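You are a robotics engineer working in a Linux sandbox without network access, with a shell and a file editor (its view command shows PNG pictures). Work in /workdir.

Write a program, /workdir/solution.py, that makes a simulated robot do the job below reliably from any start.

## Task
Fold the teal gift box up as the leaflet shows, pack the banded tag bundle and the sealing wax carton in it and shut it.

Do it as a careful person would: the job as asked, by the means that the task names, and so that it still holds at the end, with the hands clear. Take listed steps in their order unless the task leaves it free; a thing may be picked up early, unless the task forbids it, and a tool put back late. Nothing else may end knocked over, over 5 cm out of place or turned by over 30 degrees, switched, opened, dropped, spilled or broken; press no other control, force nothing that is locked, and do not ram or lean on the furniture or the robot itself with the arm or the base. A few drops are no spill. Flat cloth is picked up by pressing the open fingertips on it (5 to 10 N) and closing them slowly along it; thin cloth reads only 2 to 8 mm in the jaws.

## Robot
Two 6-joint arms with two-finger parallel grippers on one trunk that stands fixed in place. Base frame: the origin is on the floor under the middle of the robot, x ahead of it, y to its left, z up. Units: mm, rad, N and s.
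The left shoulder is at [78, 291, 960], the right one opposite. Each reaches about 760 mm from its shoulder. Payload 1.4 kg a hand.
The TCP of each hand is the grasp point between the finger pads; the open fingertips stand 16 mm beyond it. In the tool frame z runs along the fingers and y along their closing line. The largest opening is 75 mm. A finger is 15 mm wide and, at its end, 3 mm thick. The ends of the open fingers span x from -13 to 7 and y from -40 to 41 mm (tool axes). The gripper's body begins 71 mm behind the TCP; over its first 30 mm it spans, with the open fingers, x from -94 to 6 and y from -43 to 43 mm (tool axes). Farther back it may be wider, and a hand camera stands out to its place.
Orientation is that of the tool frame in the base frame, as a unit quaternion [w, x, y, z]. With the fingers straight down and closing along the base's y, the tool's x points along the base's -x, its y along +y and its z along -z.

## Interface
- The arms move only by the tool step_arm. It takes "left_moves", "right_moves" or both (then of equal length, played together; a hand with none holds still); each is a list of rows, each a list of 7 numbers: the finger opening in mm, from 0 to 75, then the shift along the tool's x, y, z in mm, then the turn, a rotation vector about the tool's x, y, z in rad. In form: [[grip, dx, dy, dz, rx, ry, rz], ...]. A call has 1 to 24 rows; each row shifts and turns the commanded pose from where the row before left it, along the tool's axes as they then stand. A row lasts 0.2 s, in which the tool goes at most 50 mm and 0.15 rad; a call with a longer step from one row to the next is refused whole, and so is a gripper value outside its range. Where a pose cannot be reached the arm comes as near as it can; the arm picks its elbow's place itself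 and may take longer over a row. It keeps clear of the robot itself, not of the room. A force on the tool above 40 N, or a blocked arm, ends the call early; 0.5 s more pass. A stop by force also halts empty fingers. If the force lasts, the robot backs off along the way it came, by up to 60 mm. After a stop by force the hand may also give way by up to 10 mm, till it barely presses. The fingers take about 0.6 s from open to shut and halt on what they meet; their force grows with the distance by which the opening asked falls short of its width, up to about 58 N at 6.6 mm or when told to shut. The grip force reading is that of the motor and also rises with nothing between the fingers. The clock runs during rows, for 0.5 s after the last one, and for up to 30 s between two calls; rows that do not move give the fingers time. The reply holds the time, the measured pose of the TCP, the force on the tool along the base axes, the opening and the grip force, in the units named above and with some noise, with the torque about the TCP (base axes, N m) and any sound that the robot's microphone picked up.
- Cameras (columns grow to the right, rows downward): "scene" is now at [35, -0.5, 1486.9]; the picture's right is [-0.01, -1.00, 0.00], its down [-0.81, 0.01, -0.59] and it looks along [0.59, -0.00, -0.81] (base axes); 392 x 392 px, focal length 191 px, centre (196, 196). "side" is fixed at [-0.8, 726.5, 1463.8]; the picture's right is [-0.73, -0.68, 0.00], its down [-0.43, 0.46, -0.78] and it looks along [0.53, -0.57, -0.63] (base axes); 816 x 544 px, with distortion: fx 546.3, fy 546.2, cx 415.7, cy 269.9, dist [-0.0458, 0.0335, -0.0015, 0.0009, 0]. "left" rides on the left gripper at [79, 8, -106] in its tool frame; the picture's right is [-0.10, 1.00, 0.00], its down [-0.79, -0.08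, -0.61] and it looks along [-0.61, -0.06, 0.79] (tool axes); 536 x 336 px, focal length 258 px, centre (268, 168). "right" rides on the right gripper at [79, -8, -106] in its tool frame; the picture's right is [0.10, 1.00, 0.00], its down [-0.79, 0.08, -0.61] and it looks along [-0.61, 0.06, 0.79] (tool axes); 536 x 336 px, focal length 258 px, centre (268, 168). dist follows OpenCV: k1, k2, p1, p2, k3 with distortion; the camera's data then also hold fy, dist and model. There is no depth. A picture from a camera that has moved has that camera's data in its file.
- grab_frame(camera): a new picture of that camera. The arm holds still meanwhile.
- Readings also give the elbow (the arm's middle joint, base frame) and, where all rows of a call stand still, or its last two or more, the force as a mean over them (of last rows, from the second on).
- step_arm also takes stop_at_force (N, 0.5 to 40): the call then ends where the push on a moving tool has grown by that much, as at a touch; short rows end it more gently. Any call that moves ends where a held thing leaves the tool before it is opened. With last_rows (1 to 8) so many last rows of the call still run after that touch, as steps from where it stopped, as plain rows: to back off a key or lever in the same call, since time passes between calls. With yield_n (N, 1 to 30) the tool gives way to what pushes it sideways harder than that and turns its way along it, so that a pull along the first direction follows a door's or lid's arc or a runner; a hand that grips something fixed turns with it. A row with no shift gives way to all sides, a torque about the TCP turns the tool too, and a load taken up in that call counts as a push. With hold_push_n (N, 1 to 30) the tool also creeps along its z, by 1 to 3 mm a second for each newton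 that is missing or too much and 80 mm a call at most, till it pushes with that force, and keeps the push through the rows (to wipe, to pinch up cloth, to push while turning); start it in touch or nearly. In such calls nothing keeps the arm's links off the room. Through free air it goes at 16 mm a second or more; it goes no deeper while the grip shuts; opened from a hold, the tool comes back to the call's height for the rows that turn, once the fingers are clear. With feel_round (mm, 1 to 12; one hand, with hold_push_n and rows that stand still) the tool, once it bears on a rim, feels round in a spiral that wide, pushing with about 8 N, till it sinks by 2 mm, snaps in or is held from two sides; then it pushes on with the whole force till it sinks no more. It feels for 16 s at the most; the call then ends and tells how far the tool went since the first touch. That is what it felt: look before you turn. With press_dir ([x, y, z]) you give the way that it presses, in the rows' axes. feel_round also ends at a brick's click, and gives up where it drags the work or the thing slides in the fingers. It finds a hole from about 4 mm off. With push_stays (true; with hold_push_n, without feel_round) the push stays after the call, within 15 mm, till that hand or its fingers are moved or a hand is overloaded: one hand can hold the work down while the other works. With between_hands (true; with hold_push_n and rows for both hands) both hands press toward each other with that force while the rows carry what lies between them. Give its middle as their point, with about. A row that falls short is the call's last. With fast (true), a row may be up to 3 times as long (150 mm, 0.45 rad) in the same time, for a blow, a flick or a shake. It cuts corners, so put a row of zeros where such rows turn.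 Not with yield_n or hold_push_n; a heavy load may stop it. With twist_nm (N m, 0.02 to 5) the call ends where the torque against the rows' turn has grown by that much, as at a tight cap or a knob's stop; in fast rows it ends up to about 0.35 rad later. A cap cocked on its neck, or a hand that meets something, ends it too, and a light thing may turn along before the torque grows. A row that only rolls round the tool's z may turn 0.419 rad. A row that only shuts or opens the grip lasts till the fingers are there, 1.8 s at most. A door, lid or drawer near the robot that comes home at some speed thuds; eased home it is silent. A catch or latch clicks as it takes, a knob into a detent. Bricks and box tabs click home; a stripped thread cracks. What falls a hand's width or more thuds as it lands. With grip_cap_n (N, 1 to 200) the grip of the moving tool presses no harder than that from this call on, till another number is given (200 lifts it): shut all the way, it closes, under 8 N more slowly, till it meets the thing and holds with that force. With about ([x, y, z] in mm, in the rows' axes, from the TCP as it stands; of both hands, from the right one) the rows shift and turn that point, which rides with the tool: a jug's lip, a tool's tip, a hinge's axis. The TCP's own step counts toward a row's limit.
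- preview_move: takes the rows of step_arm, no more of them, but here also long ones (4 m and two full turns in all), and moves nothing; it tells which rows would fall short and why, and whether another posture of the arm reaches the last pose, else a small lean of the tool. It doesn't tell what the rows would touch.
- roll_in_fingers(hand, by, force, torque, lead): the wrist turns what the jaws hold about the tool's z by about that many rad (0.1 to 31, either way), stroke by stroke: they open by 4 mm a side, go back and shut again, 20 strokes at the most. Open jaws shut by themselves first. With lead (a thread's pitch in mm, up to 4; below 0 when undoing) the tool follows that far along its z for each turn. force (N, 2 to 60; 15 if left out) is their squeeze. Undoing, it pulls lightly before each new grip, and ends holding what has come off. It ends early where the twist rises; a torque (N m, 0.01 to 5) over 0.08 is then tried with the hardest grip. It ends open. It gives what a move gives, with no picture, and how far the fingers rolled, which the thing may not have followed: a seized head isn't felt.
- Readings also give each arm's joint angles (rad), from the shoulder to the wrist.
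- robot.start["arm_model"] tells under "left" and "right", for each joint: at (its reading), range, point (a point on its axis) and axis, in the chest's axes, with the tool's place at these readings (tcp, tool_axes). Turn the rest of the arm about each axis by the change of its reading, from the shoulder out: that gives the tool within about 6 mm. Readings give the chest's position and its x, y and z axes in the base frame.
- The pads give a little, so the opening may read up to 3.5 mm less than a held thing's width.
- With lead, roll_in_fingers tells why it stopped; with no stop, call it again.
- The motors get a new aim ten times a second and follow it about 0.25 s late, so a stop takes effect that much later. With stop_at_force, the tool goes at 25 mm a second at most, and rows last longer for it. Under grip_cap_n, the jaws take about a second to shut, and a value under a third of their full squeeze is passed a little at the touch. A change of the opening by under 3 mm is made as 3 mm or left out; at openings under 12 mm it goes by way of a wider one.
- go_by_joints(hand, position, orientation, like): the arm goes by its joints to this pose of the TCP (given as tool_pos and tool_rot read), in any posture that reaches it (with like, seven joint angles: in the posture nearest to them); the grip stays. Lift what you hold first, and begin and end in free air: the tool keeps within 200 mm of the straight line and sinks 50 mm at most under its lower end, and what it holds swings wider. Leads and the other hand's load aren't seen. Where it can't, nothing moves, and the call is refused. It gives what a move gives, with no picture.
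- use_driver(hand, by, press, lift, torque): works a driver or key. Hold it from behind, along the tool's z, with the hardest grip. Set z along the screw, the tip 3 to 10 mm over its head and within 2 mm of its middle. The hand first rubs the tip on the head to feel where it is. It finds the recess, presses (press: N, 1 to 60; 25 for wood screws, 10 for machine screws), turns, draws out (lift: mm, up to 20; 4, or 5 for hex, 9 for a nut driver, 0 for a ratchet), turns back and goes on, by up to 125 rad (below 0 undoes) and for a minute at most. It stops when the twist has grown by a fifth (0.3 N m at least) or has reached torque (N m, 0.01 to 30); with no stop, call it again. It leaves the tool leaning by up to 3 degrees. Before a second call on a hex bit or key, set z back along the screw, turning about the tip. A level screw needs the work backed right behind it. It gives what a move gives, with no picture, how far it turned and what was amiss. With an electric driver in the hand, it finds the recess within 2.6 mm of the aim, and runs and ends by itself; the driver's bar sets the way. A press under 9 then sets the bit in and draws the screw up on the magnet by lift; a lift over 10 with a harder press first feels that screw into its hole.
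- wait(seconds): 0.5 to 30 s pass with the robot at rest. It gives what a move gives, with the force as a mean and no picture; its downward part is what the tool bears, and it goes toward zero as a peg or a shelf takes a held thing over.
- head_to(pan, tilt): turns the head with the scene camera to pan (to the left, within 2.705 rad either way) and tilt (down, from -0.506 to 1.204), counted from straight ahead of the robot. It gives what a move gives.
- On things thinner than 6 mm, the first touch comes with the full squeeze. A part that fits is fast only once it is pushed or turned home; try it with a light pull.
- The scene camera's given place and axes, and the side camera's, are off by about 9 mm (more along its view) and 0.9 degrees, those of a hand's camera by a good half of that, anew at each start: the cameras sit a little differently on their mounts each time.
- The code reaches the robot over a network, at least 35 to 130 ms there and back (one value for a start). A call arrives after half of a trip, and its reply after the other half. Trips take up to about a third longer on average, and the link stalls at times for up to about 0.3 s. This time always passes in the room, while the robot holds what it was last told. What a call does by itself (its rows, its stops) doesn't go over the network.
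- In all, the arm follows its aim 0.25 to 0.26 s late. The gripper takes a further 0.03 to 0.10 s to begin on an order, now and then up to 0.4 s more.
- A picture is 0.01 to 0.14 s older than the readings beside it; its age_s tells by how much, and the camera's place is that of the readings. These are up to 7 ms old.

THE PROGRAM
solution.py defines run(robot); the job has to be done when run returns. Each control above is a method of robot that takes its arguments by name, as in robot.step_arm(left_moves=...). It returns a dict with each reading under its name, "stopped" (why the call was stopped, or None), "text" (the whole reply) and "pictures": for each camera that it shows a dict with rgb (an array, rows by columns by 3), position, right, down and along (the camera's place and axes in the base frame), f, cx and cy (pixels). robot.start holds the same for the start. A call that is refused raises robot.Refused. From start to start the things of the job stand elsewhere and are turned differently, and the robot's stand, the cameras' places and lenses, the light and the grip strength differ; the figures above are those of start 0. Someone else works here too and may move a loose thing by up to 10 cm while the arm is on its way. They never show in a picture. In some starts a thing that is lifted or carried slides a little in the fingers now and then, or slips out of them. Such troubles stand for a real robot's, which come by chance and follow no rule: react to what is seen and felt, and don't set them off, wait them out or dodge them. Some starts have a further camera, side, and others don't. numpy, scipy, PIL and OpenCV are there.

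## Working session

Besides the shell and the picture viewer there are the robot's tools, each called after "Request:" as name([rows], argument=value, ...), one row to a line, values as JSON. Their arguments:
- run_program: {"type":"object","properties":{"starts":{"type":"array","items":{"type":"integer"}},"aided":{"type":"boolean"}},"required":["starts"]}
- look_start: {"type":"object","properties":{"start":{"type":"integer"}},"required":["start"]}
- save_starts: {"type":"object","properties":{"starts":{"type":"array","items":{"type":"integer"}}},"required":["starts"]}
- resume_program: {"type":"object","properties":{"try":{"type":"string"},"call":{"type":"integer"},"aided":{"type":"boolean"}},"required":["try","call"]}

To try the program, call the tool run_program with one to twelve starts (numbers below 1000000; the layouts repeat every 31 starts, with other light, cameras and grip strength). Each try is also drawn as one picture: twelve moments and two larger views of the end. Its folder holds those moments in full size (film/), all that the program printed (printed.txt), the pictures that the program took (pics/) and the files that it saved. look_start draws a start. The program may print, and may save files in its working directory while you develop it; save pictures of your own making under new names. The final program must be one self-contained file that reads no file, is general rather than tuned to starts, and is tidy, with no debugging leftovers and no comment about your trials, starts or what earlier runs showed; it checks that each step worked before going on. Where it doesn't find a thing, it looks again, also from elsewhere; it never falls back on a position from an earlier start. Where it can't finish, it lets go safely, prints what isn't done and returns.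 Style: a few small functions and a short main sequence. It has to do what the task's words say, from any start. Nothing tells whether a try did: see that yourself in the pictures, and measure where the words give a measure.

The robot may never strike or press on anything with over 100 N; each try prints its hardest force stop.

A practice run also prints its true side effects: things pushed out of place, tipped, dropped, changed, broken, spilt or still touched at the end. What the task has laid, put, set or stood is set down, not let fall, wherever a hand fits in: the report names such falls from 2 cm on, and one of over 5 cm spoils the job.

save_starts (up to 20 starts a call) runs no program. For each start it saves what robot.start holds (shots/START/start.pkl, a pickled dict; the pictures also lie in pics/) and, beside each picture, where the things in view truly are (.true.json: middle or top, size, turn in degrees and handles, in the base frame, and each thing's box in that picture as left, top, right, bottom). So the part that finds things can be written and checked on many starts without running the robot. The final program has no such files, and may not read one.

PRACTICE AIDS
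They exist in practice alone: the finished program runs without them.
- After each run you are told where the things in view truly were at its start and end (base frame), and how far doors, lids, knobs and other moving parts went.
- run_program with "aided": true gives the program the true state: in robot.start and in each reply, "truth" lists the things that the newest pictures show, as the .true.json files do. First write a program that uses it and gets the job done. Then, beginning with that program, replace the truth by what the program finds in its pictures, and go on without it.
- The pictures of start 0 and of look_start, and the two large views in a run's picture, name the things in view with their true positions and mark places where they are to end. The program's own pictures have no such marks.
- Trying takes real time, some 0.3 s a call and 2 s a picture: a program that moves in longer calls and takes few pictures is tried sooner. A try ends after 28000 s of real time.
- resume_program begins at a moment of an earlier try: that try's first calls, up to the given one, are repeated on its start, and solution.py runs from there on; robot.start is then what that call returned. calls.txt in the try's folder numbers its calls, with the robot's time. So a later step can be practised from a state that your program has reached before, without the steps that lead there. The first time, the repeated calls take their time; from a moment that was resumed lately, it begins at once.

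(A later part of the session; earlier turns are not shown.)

```bash
cd /workdir; mkdir -p old; cp -r src old/src_050; cat src/a_geo.py src/b_box.py
```

```text
"""Fold the teal mailer box, pack the tag bundle and the wax carton in it, and shut it.

Lengths are in mm, angles in degrees unless they are joint angles or rotation vectors.
The box's frame lies on the table under the middle of its base: u (x) runs from the near
side to the far side, v (y) from the front wall to the lid, z up.
"""
from contextlib import suppress
from functools import lru_cache
from itertools import product

import cv2
import numpy as np
from numpy.linalg import inv, norm
from scipy.ndimage import binary_opening, distance_transform_edt, gaussian_filter, map_coordinates, maximum_filter

LEFT, RIGHT = 'left', 'right'
HANDS = (LEFT, RIGHT)
OTHER = {LEFT: RIGHT, RIGHT: LEFT}
TABLE = 750.


class Trouble(Exception):
    """A step that could not be done."""


# ---------------------------------------------------------------- geometry

def vec(*a):
    return np.array(a, float)


def rot(v):
    return cv2.Rodrigues(np.array(v, float))[0]


def rotvec(R):
    return cv2.Rodrigues(np.ascontiguousarray(R))[0].ravel()


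def sin(a):
    return np.sin(np.radians(a))


def cos(a):
    return np.cos(np.radians(a))


def spin(angles, axis):
    """Turns by any array of angles (rad) about one axis."""
    K, a = np.cross(np.eye(3), axis), np.asarray(angles)[..., None, None]
    return np.eye(3) + np.sin(a) * K + (1 - np.cos(a)) * (K @ K)


def pose(p=(0, 0, 0), R=np.eye(3)):
    T = np.zeros((*R.shape[:-2], 4, 4))
    T[..., :3, :3], T[..., :3, 3], T[..., 3, 3] = R, p, 1
    return T


def nudge(six):
    return pose(six[:3], rot(six[3:]))


def flat_pose(x, y, yaw, z=TABLE):
    return pose(np.stack(np.broadcast_arrays(x, y, z), -1), spin(np.radians(yaw), (0, 0, 1)))


def apply(T, points):
    points = np.asarray(points, float)
    if points.ndim == 1:
        return T[..., :3, :3] @ points + T[..., :3, 3]
    return points @ T[..., :3, :3].swapaxes(-1, -2) + T[..., None, :3, 3]


def leaning(lean, toward):
    """The turn that swings downward fingers by `lean` toward the heading `toward`."""
    return rot(np.radians(lean) * vec(sin(toward), -cos(toward), 0))


def hand_axes(closing, lean=0, toward=0, pitch=0):
    """Fingers down with the tool's y along the heading `closing`, pitched about that line, then leant."""
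    down = rot((0, 0, np.radians(closing - 90))) @ np.diag([-1., 1, -1])
    return leaning(lean, toward) @ down @ rot((0, np.radians(pitch), 0))


# ---------------------------------------------------------------- the arms

TIP = 16.
FINGERTIPS = (0, 0, TIP)
STICTION = vec(4, 10, 8, 6, 6, 5) / 1000        # rad by which each joint trails its aim
STIFFNESS = vec(80, 80, 80, 10, 10, 10)         # N m per rad
LOW = vec(-2.583, -1.536, .035, -1.536, .035, -2.059)
HIGH = vec(3.019, 2.059, 3.054, 1.536, 3.107, 2.059)
SIDE = {LEFT: 1, RIGHT: -1}
SHOULDER = {h: vec(60, 300 * SIDE[h], 960) for h in HANDS}
LINKS = np.array([(20, 0, 0), (0, 0, 264), (-60, 0, 245), (0, 0, 73.9), (0, 0, 0), (44, 0, 166.4)])


def chain(hand, q):
    """The place and axis of each joint, and the tool's pose. Like all that follows, it takes many postures at once."""
    axes = np.array([(0, 0, -SIDE[hand]), (0, 1, 0), (0, 1, 0), (0, 1, 0), (-SIDE[hand], 0, 0), (0, 0, -SIDE[hand])], float)
    p, R, places, lines = SHOULDER[hand] + 0 * q[..., :3], np.eye(3), [], []
    for j, (axis, link) in enumerate(zip(axes, LINKS)):
        R = R @ spin(q[..., j] - np.pi / 2 * (j == 4), axis)
        places.append(p)
        lines.append(R @ axis)
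        p = p + R @ link
    return np.stack(places, -2), np.stack(lines, -2), pose(p, R)


def forward(hand, q):
    return chain(hand, q)[2]


def backward(hand, T):
    """The joint angles for a pose of the tool."""
    wx, wy, wz = np.moveaxis(apply(T, -LINKS[5]) - SHOULDER[hand], -1, 0)
    heading = np.arctan2(wy, wx)
    M = np.moveaxis(spin(-heading, (0, 0, 1)) @ T[..., :3, :3], (-2, -1), (0, 1))
    pitch = np.arctan2(M[0, 2], M[2, 2]) % (2 * np.pi)
    x, z = np.hypot(wx, wy) - 20 - 73.9 * np.sin(pitch), wz - 73.9 * np.cos(pitch)
    upper, fore = 264, np.hypot(60, 245)
    bend = np.arccos(np.clip((x * x + z * z - upper ** 2 - fore ** 2) / (2 * upper * fore), -1, 1))
    shoulder = np.arctan2(x, z) - np.arctan2(fore * np.sin(bend), upper + fore * np.cos(bend))
    elbow = bend + np.arctan2(60, 245)
    return np.stack([-SIDE[hand] * heading, shoulder, elbow, pitch - shoulder - elbow,
                     np.pi / 2 + SIDE[hand] * np.arcsin(np.clip(M[1, 2], -1, 1)), -SIDE[hand] * np.arctan2(M[1, 0], M[1, 1])], -1)


def joint_room(q):
    """How far (rad) the joints are from their stops and the arm from being stretched out."""
    return np.minimum(np.minimum(q - LOW, HIGH - q).min(-1), (q[..., 2] - .5) / 2)


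def turned(T, vectors):
    return (T[..., :3, :3] @ np.asarray(vectors, float)[..., None])[..., 0]


def pushing(hand, q, point, force):
    """The joint angles to ask for so that a point of the tool, staying where it is at q, pushes with that force."""
    places, lines, T = chain(hand, q)
    levers = (turned(T, point) + T[..., :3, 3])[..., None, :] - places
    return q + (np.cross(lines, levers) * force[..., None, :]).sum(-1) / 1000 / STIFFNESS


def weight_torques(hand, q):
    """Roughly what the arm's weight asks of its joints (N m)."""
    places, lines, T = chain(hand, q)
    middles = np.stack([(places[..., 1, :] + places[..., 2, :]) / 2, (places[..., 2, :] + places[..., 3, :]) / 2,
                        places[..., 4, :], apply(T, (-44, 0, -71))], -2)
    borne = np.triu(np.tile(vec(1.2, 1, .5, .7) * .00981, (3, 1)))
    return -np.cross(lines[..., 1:4, :], borne @ middles - borne.sum(1)[:, None] * places[..., 1:4, :])[..., 2]


@lru_cache(None)
def hand_balls(opening, coarse=False):
    """Balls (x, y, z, radius) in the tool's frame that fill the hand and its camera."""
    balls = [(x, y, -86, 17) for x in (-79, -56, -33, -10) for y in (-28, 0, 28)] + [(x, y, -79, 8) for x in (-86, -2) for y in (-35, 35)]
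    balls += [(-44, 0, z, 33) for z in (-115, -140, -166)] + [(x, 0, -115, 9) for x in range(0, 80, 15)] + [(88, 0, -117, 22)]
    slices = ((14, -7, 3), (8, -12, 4), (0, -18, 5), (-10, -25, 7), (-22, -33, 10), (-35, -42, 16), (-48, -52, 20), (-62, -60, 20))
    for z, rear, thick in slices[::2] if coarse else slices:
        r = thick / 2 + .5
        for x, side in product(np.linspace(rear + r, 7.5 - r, 2 if coarse else max(2, int((7 - rear) / max(thick, 6)) + 1)), (-1, 1)):
            balls.append((x, side * (opening + thick) / 2, z, r))
    return np.array(balls, float)


def with_radii(points, radii):
    return np.concatenate([points, np.broadcast_to(radii, points.shape[:-1])[..., None]], -1)


def moved(T, balls):
    return with_radii(apply(T, balls[:, :3]), balls[:, 3])


def arm_balls(hand, q, opening, coarse=True):
    """Balls in the base frame that fill the whole arm: 7 for the upper arm, 9 for forearm and wrist, then the hand."""
    places, lines, T = chain(hand, q)
    _, shoulder, elbow, wrist, yaw, _ = np.moveaxis(places, -2, 0)
    along, across = (wrist - elbow) / np.hypot(60, 245), lines[..., 2, :]
    bent = elbow + 36 * along + 50 * np.cross(along, across)
    links = [a + (b - a) * t for a, b in ((shoulder, elbow), (bent, wrist)) for t in np.linspace(0, 1, 7)]
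    links = np.stack([*links, wrist, yaw + 40 * np.cross(yaw - wrist, across) / 73.9], -2)
    return np.concatenate([with_radii(links, [37] * 14 + [42, 36]), moved(T, hand_balls(round(opening), coarse))], -2)


def gap(a, b):
    """The least distance between two sets of balls."""
    squares = (a[..., :3] ** 2).sum(-1)[..., None] + (b[..., :3] ** 2).sum(-1)[..., None, :] - 2 * a[..., :3] @ b[..., :3].swapaxes(-1, -2)
    return (np.sqrt(abs(squares)) - a[..., :, None, 3] - b[..., None, :, 3]).min((-1, -2))


def body_room(hand, balls):
    """By how much an arm keeps more than the needed distance from the robot's platform and from itself."""
    x, y, z, r = np.moveaxis(balls[..., 14:, :], -1, 0)
    platform = norm(np.maximum([x - 156, abs(y) - 412, abs(z - 826) - 34], 0), axis=0) - r
    foot, hand_part = np.array([(*SHOULDER[hand][:2], z, 45) for z in (880, 920, 960)]), balls[..., 16:, :]
    return np.minimum(platform.min(-1) - 22, np.minimum(gap(hand_part, balls[..., :7, :]), gap(hand_part, foot)) - 20)


# ---------------------------------------------------------------- the blank

HALF = 1.4          # half the card's thickness
SET = .55           # the share of a fold that a crease keeps


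def mirrored(outline):
    return [(-u, v) for u, v in outline][::-1]


def make_panels():
    """For each panel: its parent, a point of its crease, the crease's direction and its outline, all lying flat."""
    def both(half):
        return half + mirrored(half)
    panels = {'base': (None, None, None, both([(94, -86.6), (94, 86.6)])),
              'front': ('base', (0, -86.6), (-1, 0), both([(95, -137.6), (95, -86.6)])),
              'top': ('front', (0, -137.6), (-1, 0), both([(91.5, -144.3), (91.5, -137.6)])),
              'inner': ('top', (0, -144.3), (-1, 0), both([(88, -192), (91, -144.3)])),
              'back': ('base', (0, 86.6), (1, 0), both([(94, 86.6), (94, 137.6)])),
              'lid': ('back', (0, 137.6), (1, 0), both([(89.6, 137.6), (89.6, 300.6)])),
              'flap': ('lid', (0, 300.6), (1, 0), both([(85, 300.6), (73, 343)]))}
    ear = [(98, 83.3), (143.3, 83.3), (143.3, 121), (133.5, 141.3), (98, 141.3)]
    wing = [(89.6, 144), (101, 148), (113, 159), (124, 175), (132.5, 192), (132.5, 277), (89.6, 294)]
    for side, s, put in (('far', 1, list), ('near', -1, mirrored)):
        panels[side] = ('base', (94 * s, 0), (0, -s), put([(94, -83.3), (145.2, -83.3), (145.2, 83.3), (94, 83.3)]))
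        panels[side + ' front ear'] = (side, (0, -83.3), (-1, 0), put([(u, -v) for u, v in ear][::-1]))
        panels[side + ' back ear'] = (side, (0, 83.3), (1, 0), put(ear))
        panels[side + ' wing'] = ('lid', (89.6 * s, 0), (0, -s), put(wing))
        panels[side + ' tab'] = ('inner', (0, -192), (-1, 0), put([(35, -195), (66, -195), (67.5, -192), (33.5, -192)]))
    return panels


PANELS = make_panels()
CREASES = [name for name in PANELS if name != 'base' and 'tab' not in name]


def panel_frames(angles):
    """For each panel the pose that takes its flat outline (at z = 0) to its place in the box's frame."""
    frames = {'base': pose((0, 0, HALF))}
    for name, (parent, point, axis, _) in PANELS.items():
        if parent:
            R, p = rot(np.radians(angles.get(name, 0)) * vec(*axis, 0)), vec(*point, 0)
            frames[name] = frames[parent] @ pose(p - R @ p, R)
    return frames


def lineage(name):
    return [] if name == 'base' else [name] + lineage(PANELS[name][0])


def raised(points, z=0.):
    return np.c_[np.asarray(points, float)[:, :2], np.full(len(points), z)]


def edge_lines(outline):
    corners = np.array(outline, float)
    runs = np.roll(corners, -1, 0) - corners
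    normals = np.c_[runs[:, 1], -runs[:, 0]] / norm(runs, axis=1)[:, None]
    return normals.T, (corners * normals).sum(1)


EDGES = {name: edge_lines(panel[3]) for name, panel in PANELS.items()}


def rim_samples(outline, step=5):
    """Points (u, v) along an outline, each with the outline's direction there and whether the card is cut there."""
    corners, samples = np.array(outline, float), []
    for a, b in zip(corners, np.roll(corners, -1, 0)):
        n, run = int(round(norm(b - a) / step)), (b - a) / norm(b - a)
        for point in a + (b - a) * (np.arange(n)[:, None] + .5) / n:
            beside = point + (run[1], -run[0])
            samples.append((*point, *run, not any((beside @ normals < levels).all() for normals, levels in EDGES.values())))
    return np.array(samples)


RIMS = {name: rim_samples(panel[3]) for name, panel in PANELS.items()}


def panel_gap(balls, frames, name):
    """The distance between some balls and a panel, in the box's frame."""
    local, (normals, levels) = (balls[..., :3] - frames[name][:3, 3]) @ frames[name][:3, :3], EDGES[name]
    beside = np.maximum((local[..., :2] @ normals - levels).max(-1), 0)
    return (np.hypot(beside, np.maximum(abs(local[..., 2]) - HALF, 0)) - balls[..., 3]).min(-1)


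def box_gap(balls, frames, skip=()):
    return np.min([panel_gap(balls, frames, name) for name in ('base', *CREASES) if name not in skip], 0)
```

```bash
cd /workdir; ls old; cat src/d_move.py
```

```text
dev1
dev2
src1
src2
src_049
src_050


# ---------------------------------------------------------------- moving

APART = 45          # mm that the arms keep between them


class Aim:
    """A point of the tool at a place, with the tool's axes, its opening and the force it pushes with.

    `pace` is in mm a row. `grip` is the opening to ask for where the jaws are to press on something.
    """

    def __init__(self, place, axes, opening, point=FINGERTIPS, push=(0, 0, 0), pace=40, grip=None):
        self.place, self.axes, self.opening, self.grip = vec(*place), axes, opening, grip
        self.point, self.push, self.pace = vec(*point), vec(*push), pace

    def tool(self):
        return pose(self.place - self.axes @ self.point, self.axes)

    def order(self):
        return self.opening if self.grip is None else self.grip

    def balls(self, coarse=False):
        return moved(self.tool(), hand_balls(round(self.opening), coarse))

    def but(self, **changes):
        return Aim(**{**vars(self), **changes})

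    def shifted(self, *by):
        return self.but(place=self.place + by)

    def eased(self, *by):
        """The same without a push, and perhaps shifted."""
        return self.but(place=self.place + (by or 0), push=(0, 0, 0), pace=30)

    def seen_from(self, frame):
        return self.but(place=apply(frame, self.place), axes=frame[:3, :3] @ self.axes, push=frame[:3, :3] @ self.push)


def still(aim, rows):
    """Keeps an aim up for some rows, stirring a little against the joints' friction."""
    return [aim.shifted(0, 0, .3 * (i % 2)) for i in range(rows)]


def landing(aim):
    """Comes down on a spot without a push, which would lead the soft arm astray in the air, and presses only then."""
    touch = aim.eased(0, 0, -3).but(pace=5)
    return [aim.eased(0, 0, 9), touch, touch.shifted(0, 0, -.3), aim.but(push=aim.push * min(1, 5 / norm(aim.push))), aim]


class Arm:
    """Turns wanted joint angles into rows, allowing for the joints' friction and give."""

    def __init__(self, hand):
        self.hand, self.slack, self.bias = hand, np.zeros(6), np.zeros(6)

    def read(self, reply):
        w, *axis = vec(*reply[self.hand + '_tool_rot'])
        turn = 2 * np.arctan2(norm(axis), w) * vec(*axis) / max(norm(axis), 1e-9)
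        self.measured = pose(reply[self.hand + '_tool_pos'], rot(turn))
        self.q, self.width = backward(self.hand, self.measured), reply[self.hand + '_gripper_width']

    def start_afresh(self):
        self.wanted, self.command, self.push = self.q, self.measured, np.zeros(3)

    def bearable(self, q, point, push):
        """As much of a push as the arm can keep up between calls without counting as blocked."""
        lead = forward(self.hand, pushing(self.hand, q, point, push)) - forward(self.hand, q)
        return push * min(1, 82 / max(norm(lead[:3, 3]), 1))

    def command_for(self, q, point, push):
        self.slack = np.clip(self.slack + (q - self.wanted) / .002, -1, 1)
        self.wanted, self.push = q, push
        return forward(self.hand, pushing(self.hand, q, point, push) + STICTION * self.slack + self.bias)

    def rows_needed(self, command, speed):
        D = inv(self.command) @ command
        return int(max(norm(D[:3, 3]) / 49, norm(rotvec(D[:3, :3])) / .148) / speed) + 1

    def rows_to(self, command, count):
        rows = []
        for left in range(count, 0, -1):
            D = inv(self.command) @ command
            row = np.r_[np.round(D[:3, 3] / left, 1), np.round(rotvec(D[:3, :3]) / left, 3)]
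            self.command = self.command @ nudge(row)
            rows.append([float(self.opening), *map(float, row)])
        return rows


class Rig:
    """The robot, with what is known of it and of the box."""

    def __init__(self, robot):
        self.robot, self.arms, self.heard, self.table = robot, {h: Arm(h) for h in HANDS}, '', None
        pictures = robot.start['pictures']
        self.take(robot.start)
        for arm in self.arms.values():
            arm.start_afresh()
            arm.opening = 75
        self.given_mounts = {h: inv(self.arms[h].measured) @ camera_pose(pictures[h]) for h in HANDS}
        self.belief = Belief({h: find_mount(pictures[h], h) for h in HANDS})

    def take(self, reply):
        self.reply = reply
        for arm in self.arms.values():
            arm.read(reply)

    def tool(self, hand):
        return self.belief.tool(hand, self.arms[hand].q)

    def aimed(self, hand):
        return self.belief.tool(hand, self.arms[hand].wanted)

    def send(self, rows, options):
        """Runs rows; tells whether all were done."""
        total = len(next(iter(rows.values())))
        for i in range(0, total, 24):
            self.take(self.robot.step_arm(**{h + '_moves': r[i:i + 24] for h, r in rows.items()}, **options))
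            self.heard += str(self.reply.get('heard') or '')
            short = [h for h in rows if self.reply['stopped'] or any(key.startswith(h + ' hand') for key in self.reply)]
            if short:
                for h in short if i + 24 >= total else rows:
                    self.arms[h].start_afresh()
                return False
        return True

    def play(self, path, **options):
        """Runs a list of {hand: (joints, opening, point, push)}; tells whether all of it was done."""
        rows = {h: [] for h in path[0]}
        for i, moment in enumerate(path):
            pause, commands = i == len(path) - 1 or max(map(len, rows.values())) > 21, {}
            for h, (q, opening, point, push) in moment.items():
                arm = self.arms[h]
                arm.opening = np.clip(opening, 0, 75)
                commands[h] = arm.command_for(q, point, arm.bearable(q, point, push) if pause else push)
            count = max(self.arms[h].rows_needed(commands[h], 2 if options.get('fast') else 1) for h in rows)
            rows = {h: rows[h] + self.arms[h].rows_to(commands[h], count) for h in rows}
            if pause:
                if not self.send(rows, options):
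                    return False
                rows = {h: [] for h in rows}
        return True

    def go(self, ways, frame=None, **options):
        """Takes each hand straight through its list of aims, both in step. Aims are in the box's frame unless another is given."""
        frame = self.belief.box() if frame is None else frame
        now, path = {h: (self.aimed(h), self.arms[h].push) for h in ways}, []
        for aims in zip(*ways.values()):
            legs, count = {}, 1
            for h, aim in zip(ways, aims):
                aim, (T, push) = aim.seen_from(frame), now[h]
                start, turn = apply(T, aim.point), rotvec(aim.axes @ T[:3, :3].T)
                count = max(count, norm(aim.place - start) / aim.pace, norm(aim.tool()[:3, 3] - T[:3, 3]) / 40,
                            norm(turn) / min(.12, aim.pace / 250), norm(aim.push - push) / 6)
                legs[h], now[h] = (aim, start, T[:3, :3], turn, push), (aim.tool(), aim.push)
            for t in np.linspace(0, 1, int(np.ceil(count - 1e-3)) + 1)[1:]:
                path.append({h: (self.belief.joints(h, aim.but(place=start + t * (aim.place - start), axes=rot(t * turn) @ R).tool()),
                                 aim.order(), aim.point, push + t * (aim.push - push))
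                             for h, (aim, start, R, turn, push) in legs.items()})
        return self.play(path, **options)

    def outer_share(self, hand, aim):
        """What share of a downward push is borne by the finger that does not hold the aim's point."""
        across = turned(self.tool(hand), -2 * aim.point * (0, 1, 0)) / 1000
        force, torque = (vec(*self.reply[hand + key]) for key in ('_wrist_force', '_wrist_torque'))
        full = np.cross(across, (0, 0, max(force[2], 10)))
        return .5 + torque @ full / (full @ full)

    def off_aim(self, hand, aim):
        """By how much the hand's point lies beyond an aim, in the box's frame."""
        return apply(inv(self.belief.box()) @ self.tool(hand), aim.point) - aim.place

    def touched(self, hand, height):
        """Takes in that a fingertip rests on something so high above the table."""
        arm = self.arms[hand]
        corners = [(x, side * (arm.width / 2 + thick), TIP) for x in (-8, 7) for side in (-1, 1) for thick in (0, 3)]

        def lowest(x):
            return apply(self.belief.tool(hand, arm.q, x), corners)[:, 2].min() - TABLE
        if abs(lowest(self.belief.x) - height) < 12:
            self.belief.learn(lowest, height, 1)

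    def settle(self, hand):
        """Learns from a rest in free air by how much the arm misses its aim."""
        arm = self.arms[hand]
        arm.bias = np.clip(arm.bias + .5 * (arm.wanted - arm.q), -.012, .012)

    def reachable_above(self, hand, T, height):
        """Joint angles with the fingertips above those of T, leant outward as far as the wrist needs."""
        tips = apply(T, FINGERTIPS)
        tips[2] = max(tips[2], TABLE + height)
        out = tips - SHOULDER[hand]
        heading, best = np.degrees(np.arctan2(out[1], out[0])), None
        for lean in (*range(0, 61, 5), *range(-5, -31, -5)):
            q = self.belief.joints(hand, Aim(tips, leaning(lean, heading) @ T[:3, :3], 0).tool())
            if best is None or joint_room(q) > joint_room(best):
                best = q
            if joint_room(q) > .06:
                break
        return best

    def between(self, hand, start, goal):
        """Joint angles from one posture to another, never lower than the line between both ends."""
        ends = [apply(forward(hand, q), FINGERTIPS) for q in (start, goal)]
        way = []
        for t in np.linspace(0, 1, int(max(abs(goal - start).max() / .2, norm(ends[1] - ends[0]) / 50)) + 2)[1:]:
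            q = start + t * (goal - start)
            T = forward(hand, q)
            sunk = (1 - t) * ends[0][2] + t * ends[1][2] - apply(T, FINGERTIPS)[2]
            higher = backward(hand, pose((0, 0, sunk)) @ T)
            way.append(higher if sunk > 1 and joint_room(higher) > .02 else q)
        return way

    def commanded_balls(self, hand):
        arm = self.arms[hand]
        return arm_balls(hand, backward(hand, arm.command), arm.opening)

    def route(self, hand, goal, opening):
        """A way to those joint angles that keeps clear of the robot, the other arm and the box."""
        start, other = self.arms[hand].wanted, self.commanded_balls(OTHER[hand])
        frames, to_box, best = panel_frames(self.belief.angles()), inv(self.belief.box()), (-np.inf, None)

        def room(q):
            balls, own = arm_balls(hand, q, opening), moved(to_box @ self.belief.tool(hand, q), hand_balls(round(opening), True))
            return min(body_room(hand, balls), gap(balls, other) - APART, box_gap(own, frames) - 8)

        def aside(q, swing, up):
            return self.reachable_above(hand, pose((0, 0, up)) @ self.belief.tool(hand, q - vec(swing, 0, 0, 0, 0, 0)), 0)

        enough = min(room(start), room(goal), 0) - 1
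        for swing, up in ((0, 0), (.25, 0), (0, 80), (.5, 40), (.25, 150), (.8, 100), (.5, 220)):
            stops = [start, aside(start, swing, up), aside(goal, swing, up), goal] if swing or up else [start, goal]
            way = [q for a, b in zip(stops, stops[1:]) for q in self.between(hand, a, b)]
            least = min(map(room, way))
            if least > best[0] and min(map(joint_room, way)) > -.02:
                best = (least, way)
            if best[0] > enough:
                break
        return best[1] or [goal]

    def rise(self, hand, height):
        """Lifts a hand straight up if its fingertips are lower than that."""
        if apply(self.aimed(hand), FINGERTIPS)[2] < TABLE + height - 3:
            T = self.belief.tool(hand, self.reachable_above(hand, self.aimed(hand), height))
            self.go({hand: [Aim(apply(T, FINGERTIPS), T[:3, :3], self.arms[hand].opening)]}, pose())

    def travel(self, hand, aim, height=80, frame=None, gently=False):
        """Takes a hand over the top of the box to rest above an aim."""
        frame = self.belief.box() if frame is None else frame
        goal = self.reachable_above(hand, frame @ aim.tool(), height)
        self.belief.new_posture(hand)
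        for _ in range(3):
            self.rise(hand, min(height, 80))
            way = self.route(hand, goal, aim.opening)
            if self.play([{hand: (q, aim.order(), FINGERTIPS, np.zeros(3))} for q in way + way[-1:]], fast=not gently):
                return self.settle(hand)
            self.rise(hand, 130)
        raise Trouble(f'the {hand} arm cannot get through')

    def park(self, *hands):
        for h in hands:
            out = 50 if h == LEFT else -35
            aim = Aim(SHOULDER[h] + (290 * cos(out), 290 * sin(out), -20), hand_axes(90 + out, 20, out), 75)
            if norm(self.aimed(h)[:3, 3] - aim.tool()[:3, 3]) > 30:
                self.travel(h, aim, 190, pose())

    def picture(self, camera):
        picture = dict(self.robot.grab_frame(camera=camera)['pictures'][camera], name=camera)
        if camera in HANDS:
            picture['joints'] = backward(camera, camera_pose(picture) @ inv(self.given_mounts[camera]))
        picture['arms'] = {h: (arm.q, arm.width) for h, arm in self.arms.items()}
        return self.prepared(picture)

    def prepared(self, picture):
        """Adds to a picture how teal each pixel is, with nan where the robot's own arms may be."""
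        hidden, to_camera = np.zeros(picture['rgb'].shape[:2], np.uint8), inv(self.belief.camera(picture))
        for h, (q, width) in picture['arms'].items():
            balls = moved(to_camera @ self.belief.tool(h, q) @ inv(forward(h, q)), arm_balls(h, q, width, False))
            for ball in balls[balls[:, 2] > 50 + balls[:, 3]]:
                radius = (ball[3] + (1.5 if h == picture['name'] else 8)) * picture['f'] * norm(ball[:3]) / ball[2] ** 2
                cv2.circle(hidden, tuple(int(v) for v in project(picture, ball[:3])), int(radius) + 1, 1, -1)
        if picture['name'] in HANDS:
            hidden[int(project(picture, apply(inv(self.belief.mounts[picture['name']]), (8, 0, -63)))[1]):] = 1
        else:
            platform = apply(to_camera, [(x, y, 860) for x, y in ((160, 416), (160, -416), (0, -416), (0, 416))])
            cv2.fillConvexPoly(hidden, project(picture, platform).astype(np.int32), 1)
        picture['teal'], picture['blue'] = tealness(picture['rgb'])
        picture['teal'][hidden > 0] = np.nan
        return picture

    def look(self, camera, picture=None):
        """Updates the belief from one picture; tells whether the box was seen as believed."""
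        return self.belief.see(picture or self.picture(camera))
```

```bash
cd /workdir; cat src/f_plan.py
```

```text
# ---------------------------------------------------------------- choosing how to do a thing

PITCHES, FLIPS = (range(-30, 31, 10), .002), ((0, 1), 0)
BULK = 26           # so many of a hand's balls belong to its body and camera


class Move:
    """The ways in which a hand could do one thing, perhaps while the other makes the move `holder`.

    build(**option) gives the aims, stage by stage, from 'above' to 'free'. Each choice is a pair: its values
    and their cost per unit. The fingers may meet the panels in `touches`; `folds` tells for some stages which
    creases stand otherwise by their end. A way's score is the arm's room to its limits (rad) less the costs.
    """

    def __init__(self, rig, hand, build, touches=(), folds=(), holder=None, **choices):
        self.rig, self.hand, self.build, self.holder = rig, hand, build, holder
        self.options = [dict(zip(choices, values)) for values in product(*[values for values, _ in choices.values()])]
        built = [build(**option) for option in self.options]
        self.tools, self.points, self.pushes, balls = (
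            np.array([[get(aims[-1]) for aims in stages.values()] for stages in built])
            for get in (Aim.tool, lambda aim: aim.point, lambda aim: aim.push, lambda aim: aim.balls(True)))
        clear = (balls[:, :, :BULK, 2] - balls[:, :, :BULK, 3]).min((1, 2))
        for k, stage in enumerate(built[0]):
            frames = panel_frames({**rig.belief.angles(), **dict(folds).get(stage, {})})
            clear = np.min([clear, box_gap(balls[:, k, :BULK], frames) - 4, box_gap(balls[:, k, BULK:], frames, touches)], 0)
        self.costs = .012 * np.maximum(6 - clear, 0) + [sum(norm(option[key]) * choices[key][1] for key in option) for option in self.options]

    def asked(self, boxes):
        """The joint angles at the end of each stage, and those to ask for there."""
        q = self.rig.belief.joints(self.hand, boxes @ self.tools)
        return q, pushing(self.hand, q, self.points, turned(boxes, self.pushes))

    def scores(self, places):
        """For each place of the box, the score of each option."""
        hand, boxes = self.hand, flat_pose(*places.T)[:, None, None]
        (q, asked), tools = self.asked(boxes), boxes @ self.tools
        tips = turned(tools, self.points) + tools[..., :3, 3]
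        inside = np.minimum(*map(self.rig.table.inside, (tips, tips - turned(tools, self.points * (0, 2, 0)))))
        borne = np.where(self.pushes[..., 2] < -7, inside / 200 + .01, 1)
        room = np.min([joint_room(q), joint_room(asked), borne], 0).min(-1)
        far = np.maximum(norm((tips - SHOULDER[hand])[..., :2], axis=-1).max(-1) - 420, 0)
        costs = self.costs + .0002 * far + .004 * abs(q[..., 0, :] - self.rig.arms[hand].q).max(-1)
        hopeful = (room > -.05) & (costs < .3)
        room[hopeful] = np.minimum(room[hopeful], .05 + body_room(hand, arm_balls(hand, asked[hopeful], 75)).min(-1) / 200)
        return np.minimum(room, .14) - 4 * np.maximum(.04 - room, 0) - costs

    def spaces(self, place, numbers, stages=slice(None)):
        """The balls that the arm fills in the course of some options."""
        asked = self.asked(flat_pose(*place))[1][numbers][:, stages]
        return arm_balls(self.hand, asked, 60)[:, :, 7:].reshape(len(numbers), -1, 4).astype(np.float32)

    def ways(self, places, tries=3):
        """For each place the best score, the option that has it, and the holder's option that keeps clear of that."""
        if not self.holder:
            return [(own.max(), own.argmax(), None) for own in self.scores(places)]
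        found = []
        for place, own, other in zip(places, self.scores(places), self.holder.scores(places)):
            mine, theirs = np.argsort(-own)[:tries], np.argsort(-other)[:60]
            near = np.maximum(APART + 12 - gap(self.spaces(place, mine)[:, None], self.holder.spaces(place, theirs, [0, -2])), 0)
            both = .8 * np.minimum.outer(own[mine], other[theirs]) + .2 * np.maximum.outer(own[mine], other[theirs]) - .004 * near
            i, k = divmod(both.argmax(), len(theirs))
            found.append((both.max(), mine[i], theirs[k]))
        return found

    def fitness(self, places):
        return vec(*[way[0] for way in self.ways(places)])

    def choose(self):
        self.score, own, other = self.ways(self.rig.belief.place[None], 10)[0]
        self.settle_on(own)
        if self.holder:
            self.holder.settle_on(other)

    def settle_on(self, number):
        self.option, self.space = self.options[number], self.spaces(self.rig.belief.place, [number])[0]

    def rebuild(self):
        self.aims = self.build(**self.option)

    def do(self, *stages, brace=0, **options):
        """Runs some stages. The holder meets that share of their sideways push."""
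        ways = {self.hand: [aim for stage in stages for aim in self.aims[stage]]}
        if brace:
            hold = self.holder.aims['hold'][-1]
            ways[self.holder.hand] = [hold.but(push=hold.push - brace * aim.push * (1, 1, 0)) for aim in ways[self.hand]]
        return self.rig.go(ways, **options)

    def insist(self, stage, most, brace=0):
        """Runs a stage aim by aim, pushing harder or softer, by `most` N at most, as the hand lags or leads; gives the last change."""
        aims, more = self.aims[stage], 0
        for aim in aims + aims[-1:] * 3:
            way = aim.push / (norm(aim.push) + 1e-6)
            self.aims['last'] = still(aim.but(push=aim.push + more * way), 1 + (aim is aims[-1]))
            self.do('last', brace=brace)
            slid = self.rig.off_aim(self.holder.hand, self.holder.aims['hold'][-1]) - self.holder.landed
            lag = (slid - self.rig.off_aim(self.hand, aim)) @ way
            if aim is aims[-1] and (abs(lag) < 2.5 or abs(more) >= most):
                break
            more = np.clip(more + np.clip(.16 * lag, -2.5, 2.5), -most, most)
        return more * way

    def come(self):
        """Brings the hand above its work; tells whether it had far to go."""
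        self.rebuild()
        rig, above = self.rig, self.aims['above'][0]
        far = abs(rig.belief.joints(self.hand, rig.belief.box() @ above.tool()) - rig.arms[self.hand].q).max() > .3
        if far:
            rig.travel(self.hand, above)
        return far

    def take_hold(self):
        if 'grip' in self.aims:
            self.do('above', 'down', grip_cap_n=200)
            self.do('grip', grip_cap_n=32)
            if not 1 < self.rig.arms[self.hand].width + 3.5 < 14:
                self.let_go()
                return False
            return self.do('hold')
        return self.do('above', 'down', 'hold')

    def let_go(self):
        return self.do('free', grip_cap_n=200) or self.do('free')

    def begin(self, choose=True):
        """Brings the hand above its work and the holder into touch, and makes the aims from a fresh look."""
        holder = self.holder
        for _ in range(4):
            if choose:
                self.choose()
            if gap(self.rig.commanded_balls(OTHER[self.hand]), self.space) < APART + 4:
                self.rig.park(OTHER[self.hand])
            if self.come() or holder:
                self.do('above', grip_cap_n=200)
                if not sight(self.rig, self.hand, 2, 1):
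                    continue
            if holder:
                holder.come()
                if not (holder.take_hold() and sight(self.rig, self.hand, 2, 1)):
                    continue
                holder.landed = self.rig.off_aim(holder.hand, holder.aims['hold'][-1])
            return self.rebuild()
        raise Trouble('the hands do not get to the box')


def across(origin, heading, along, pitch, flip):
    """A maker of aims for jaws that close along x, which runs from `origin` toward `heading`.

    `tilt` swings the fingertips toward +x. `finger` is -1 or 1 for the tip on that side, 0 for the middle.
    """
    frame, s = flat_pose(*origin, heading, 0), -1 if flip else 1

    def at(x, z, tilt, width, finger=0, push=(0, 0), pace=40, grip=None):
        return Aim((x, along, z + 7.5 * abs(sin(pitch))), hand_axes(180 * flip, tilt, 0, pitch * s), width,
                   (0, finger * s * width / 2, TIP), (push[0], 0, push[1]), pace, grip).seen_from(frame)
    return at


def touching(frames, name, spot, axes, width=0, point=FINGERTIPS, drop=0):
    """The aim at which a finger just touches a panel's outer face near a spot, and the way out from there."""
    back = np.maximum(-frames[name][:3, 2], (-1, -1, 1e-6))
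    back /= norm(back)
    place = apply(frames[name], (*spot, 0))
    place[2] = max(place[2] - drop, 5)
    aim = Aim(place + 50 * back, axes, width, point)
    balls, out = aim.balls()[hand_balls(round(width))[:, 1] * point[1] >= 0], 50.
    for _ in range(25):
        free = panel_gap(balls, frames, name)
        if free < .2 or out < -15:
            break
        out, balls = out - free, balls - free * np.r_[back, 0]
    return aim.but(place=place + out * back), back


def bearing(rig, hand, u, v):
    """The heading from a shoulder to a spot, in the box's frame."""
    x, y, _ = apply(inv(rig.belief.box()), SHOULDER[hand])
    return np.degrees(np.arctan2(v - y, u - x))


def press_move(rig, hand, spots, force, folds=()):
    """Shut fingers press on one of the spots, which are given best first."""
    def build(spot, roll, lean, toward):
        aim = Aim((*spots[spot], 4), hand_axes(heading + 90 + roll, lean, heading + toward), 0, push=(0, 0, -force))
        return dict(above=[aim.eased(0, 0, 72)], down=landing(aim)[:3], hold=landing(aim)[3:], free=[aim.eased(0, 0, 1), aim.eased(0, 0, 72)])
    heading = bearing(rig, hand, *spots[0])
    return Move(rig, hand, build, ('base',) if abs(spots[0][1]) < 80 else ('base', 'back', 'lid'), dict.fromkeys(('down', 'hold'), dict(folds)),
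                spot=(range(len(spots)), .002), roll=((-80, -40, 0, 40, 80), 0), lean=((5, 20, 35, 48), .0006), toward=((-35, 0, 35), 0))


def pinch_move(rig, hand, force, alongs, upright=False, sides=None):
    """The jaws take a side wall, set it upright if asked to, and press it down."""
    def build(side, along, pitch, flip):
        at, angle = across((94 * side, 0), 90 - 90 * side, along * side, pitch, flip), rig.belief.angles()[SIDES[side]]
        x, tilt = 25 * cos(angle), 0 if upright else (angle - 90) / 2
        shut, loose = at(0 if upright else x, 25, tilt, 3, grip=0), at(x, 25, tilt, 40, pace=25)
        return dict(above=[at(x, 75, tilt, 40)], down=[loose], grip=[shut], hold=[shut.but(push=(0, 0, -force))],
                    free=[shut, loose, loose, at(x, 75, tilt, 40)])
    return Move(rig, hand, build, tuple(SIDES.values()), side=(sides or standing(rig), 0), along=alongs, pitch=PITCHES, flip=FLIPS)


# ---------------------------------------------------------------- moving the box to where the arms reach

SIDES = {1: 'far', -1: 'near'}


def standing(rig):
    return [side for side, name in SIDES.items() if rig.belief.angles()[name] > 60]


def table_room(rig, places):
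    """By how much (mm) the box would have more room at each place than it needs from other things and the table's edge."""
    frames, boxes = panel_frames(rig.belief.angles()), flat_pose(*places.T)
    shadow = [apply(frames[name], raised(rim[::4])) for name, rim in RIMS.items()]
    if rig.belief.angles()['front'] < 75:
        shadow.append(raised([(u, -190) for u in (-60, 0, 60)] + [(150, v) for v in (-130, -65, 0, 65, 130)]))
    inside = rig.table.inside(apply(boxes, raised([(-94, -87), (-94, 87), (0, 220)]))) + (15, 15, -35)
    return np.minimum(rig.table.room(apply(boxes, np.vstack(shadow))).min(1) - 12, inside.min(1))


def make_room(rig, needs, wishes=list, enough=.08):
    """Moves the box if the needed moves are hard where it lies, to where they, and the wished ones, are easier. Tells whether it did."""
    here = rig.belief.place.copy()
    room = table_room(rig, here[None])[0]
    if room > -6 and min(move.fitness(here[None])[0] for move in needs) > enough:
        return False
    shifts = product(range(-120, 121, 30), range(-200, 201, 40), range(-54, 55, 18) if standing(rig) else (0,))
    shifts = np.array(sorted(shifts, key=norm))
    fits = [table_room(rig, here + t * shifts) > min(room - 2, 0) * (t < 1) for t in (.33, .67, 1)]
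    shifts = shifts[np.all(fits, 0) | ~shifts.any(1)]
    effort = abs(shifts) @ (.00005, .00005, .00015)
    effort[0] = .01 * max(-room - 6, 0) - .015
    promise = np.min([move.scores(here + shifts).max(1) for move in needs], 0) - effort
    best = np.unique(np.r_[0, np.argsort(-promise)[:30]])
    places = here + shifts[best]
    value = np.min([move.fitness(places) for move in needs], 0) - effort[best]
    for move in wishes():
        value += .2 * np.clip(move.fitness(places), -.05, .1)
    movers = ([pinch_move(rig, hand, 0, ((0, -35, 35), .0003)) for hand in HANDS] if standing(rig) else
              [press_move(rig, LEFT, [(0, 40), (-40, 40), (40, 40)], 7.5)])
    carried = np.hstack([mover.scores(places) for mover in movers])
    carried = np.minimum(carried, carried[0])
    value[1:] += np.minimum(carried[1:].max(1), 0)
    if value.argmax():
        which, number = divmod(carried[value.argmax()].argmax(), len(movers[0].options))
        movers[which].settle_on(number)
        rig.park(OTHER[movers[which].hand])
        for _ in range(3):
            shift_box(rig, movers[which], places[value.argmax()])
            if norm((rig.belief.place - places[value.argmax()])[:2]) < 22:
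                break
    return value.argmax() > 0


def shift_box(rig, mover, goal):
    """Slides the box over the table, by a side wall or under a pressing finger."""
    belief, hand = rig.belief, mover.hand
    mover.begin(choose=False)
    if not mover.take_hold():
        return
    start, hold, before = belief.place.copy(), mover.aims['hold'][-1], rig.tool(hand)
    held = hold.place + rig.off_aim(hand, hold)
    toward = np.r_[(goal - start)[:2], 0] / norm((goal - start)[:2] + 1e-6)
    if 'grip' not in mover.aims:
        goal = np.r_[(start + 1.15 * (goal - start))[:2], start[2]]
    drag = -.6 * hold.push[2] * toward
    way = [hold.seen_from(flat_pose(*(start + t * (goal - start)))) for t in (.05, .25, .5, .75, 1)]
    rig.go({hand: [aim.but(push=aim.push + drag, pace=18) for aim in way] + way[-1:]}, pose())
    D = rig.tool(hand) @ inv(before)
    belief.place[2] += np.degrees(np.arctan2(D[1, 0] - D[0, 1], D[0, 0] + D[1, 1])) * ('grip' in mover.aims)
    belief.place[:2] += (apply(rig.tool(hand), hold.point) - apply(belief.box(), held))[:2]
    mover.let_go()
    if 'grip' in mover.aims:
        belief.expect(SIDES[mover.option['side']], 80, 3)
    sight(rig, hand, 8, 4)
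```

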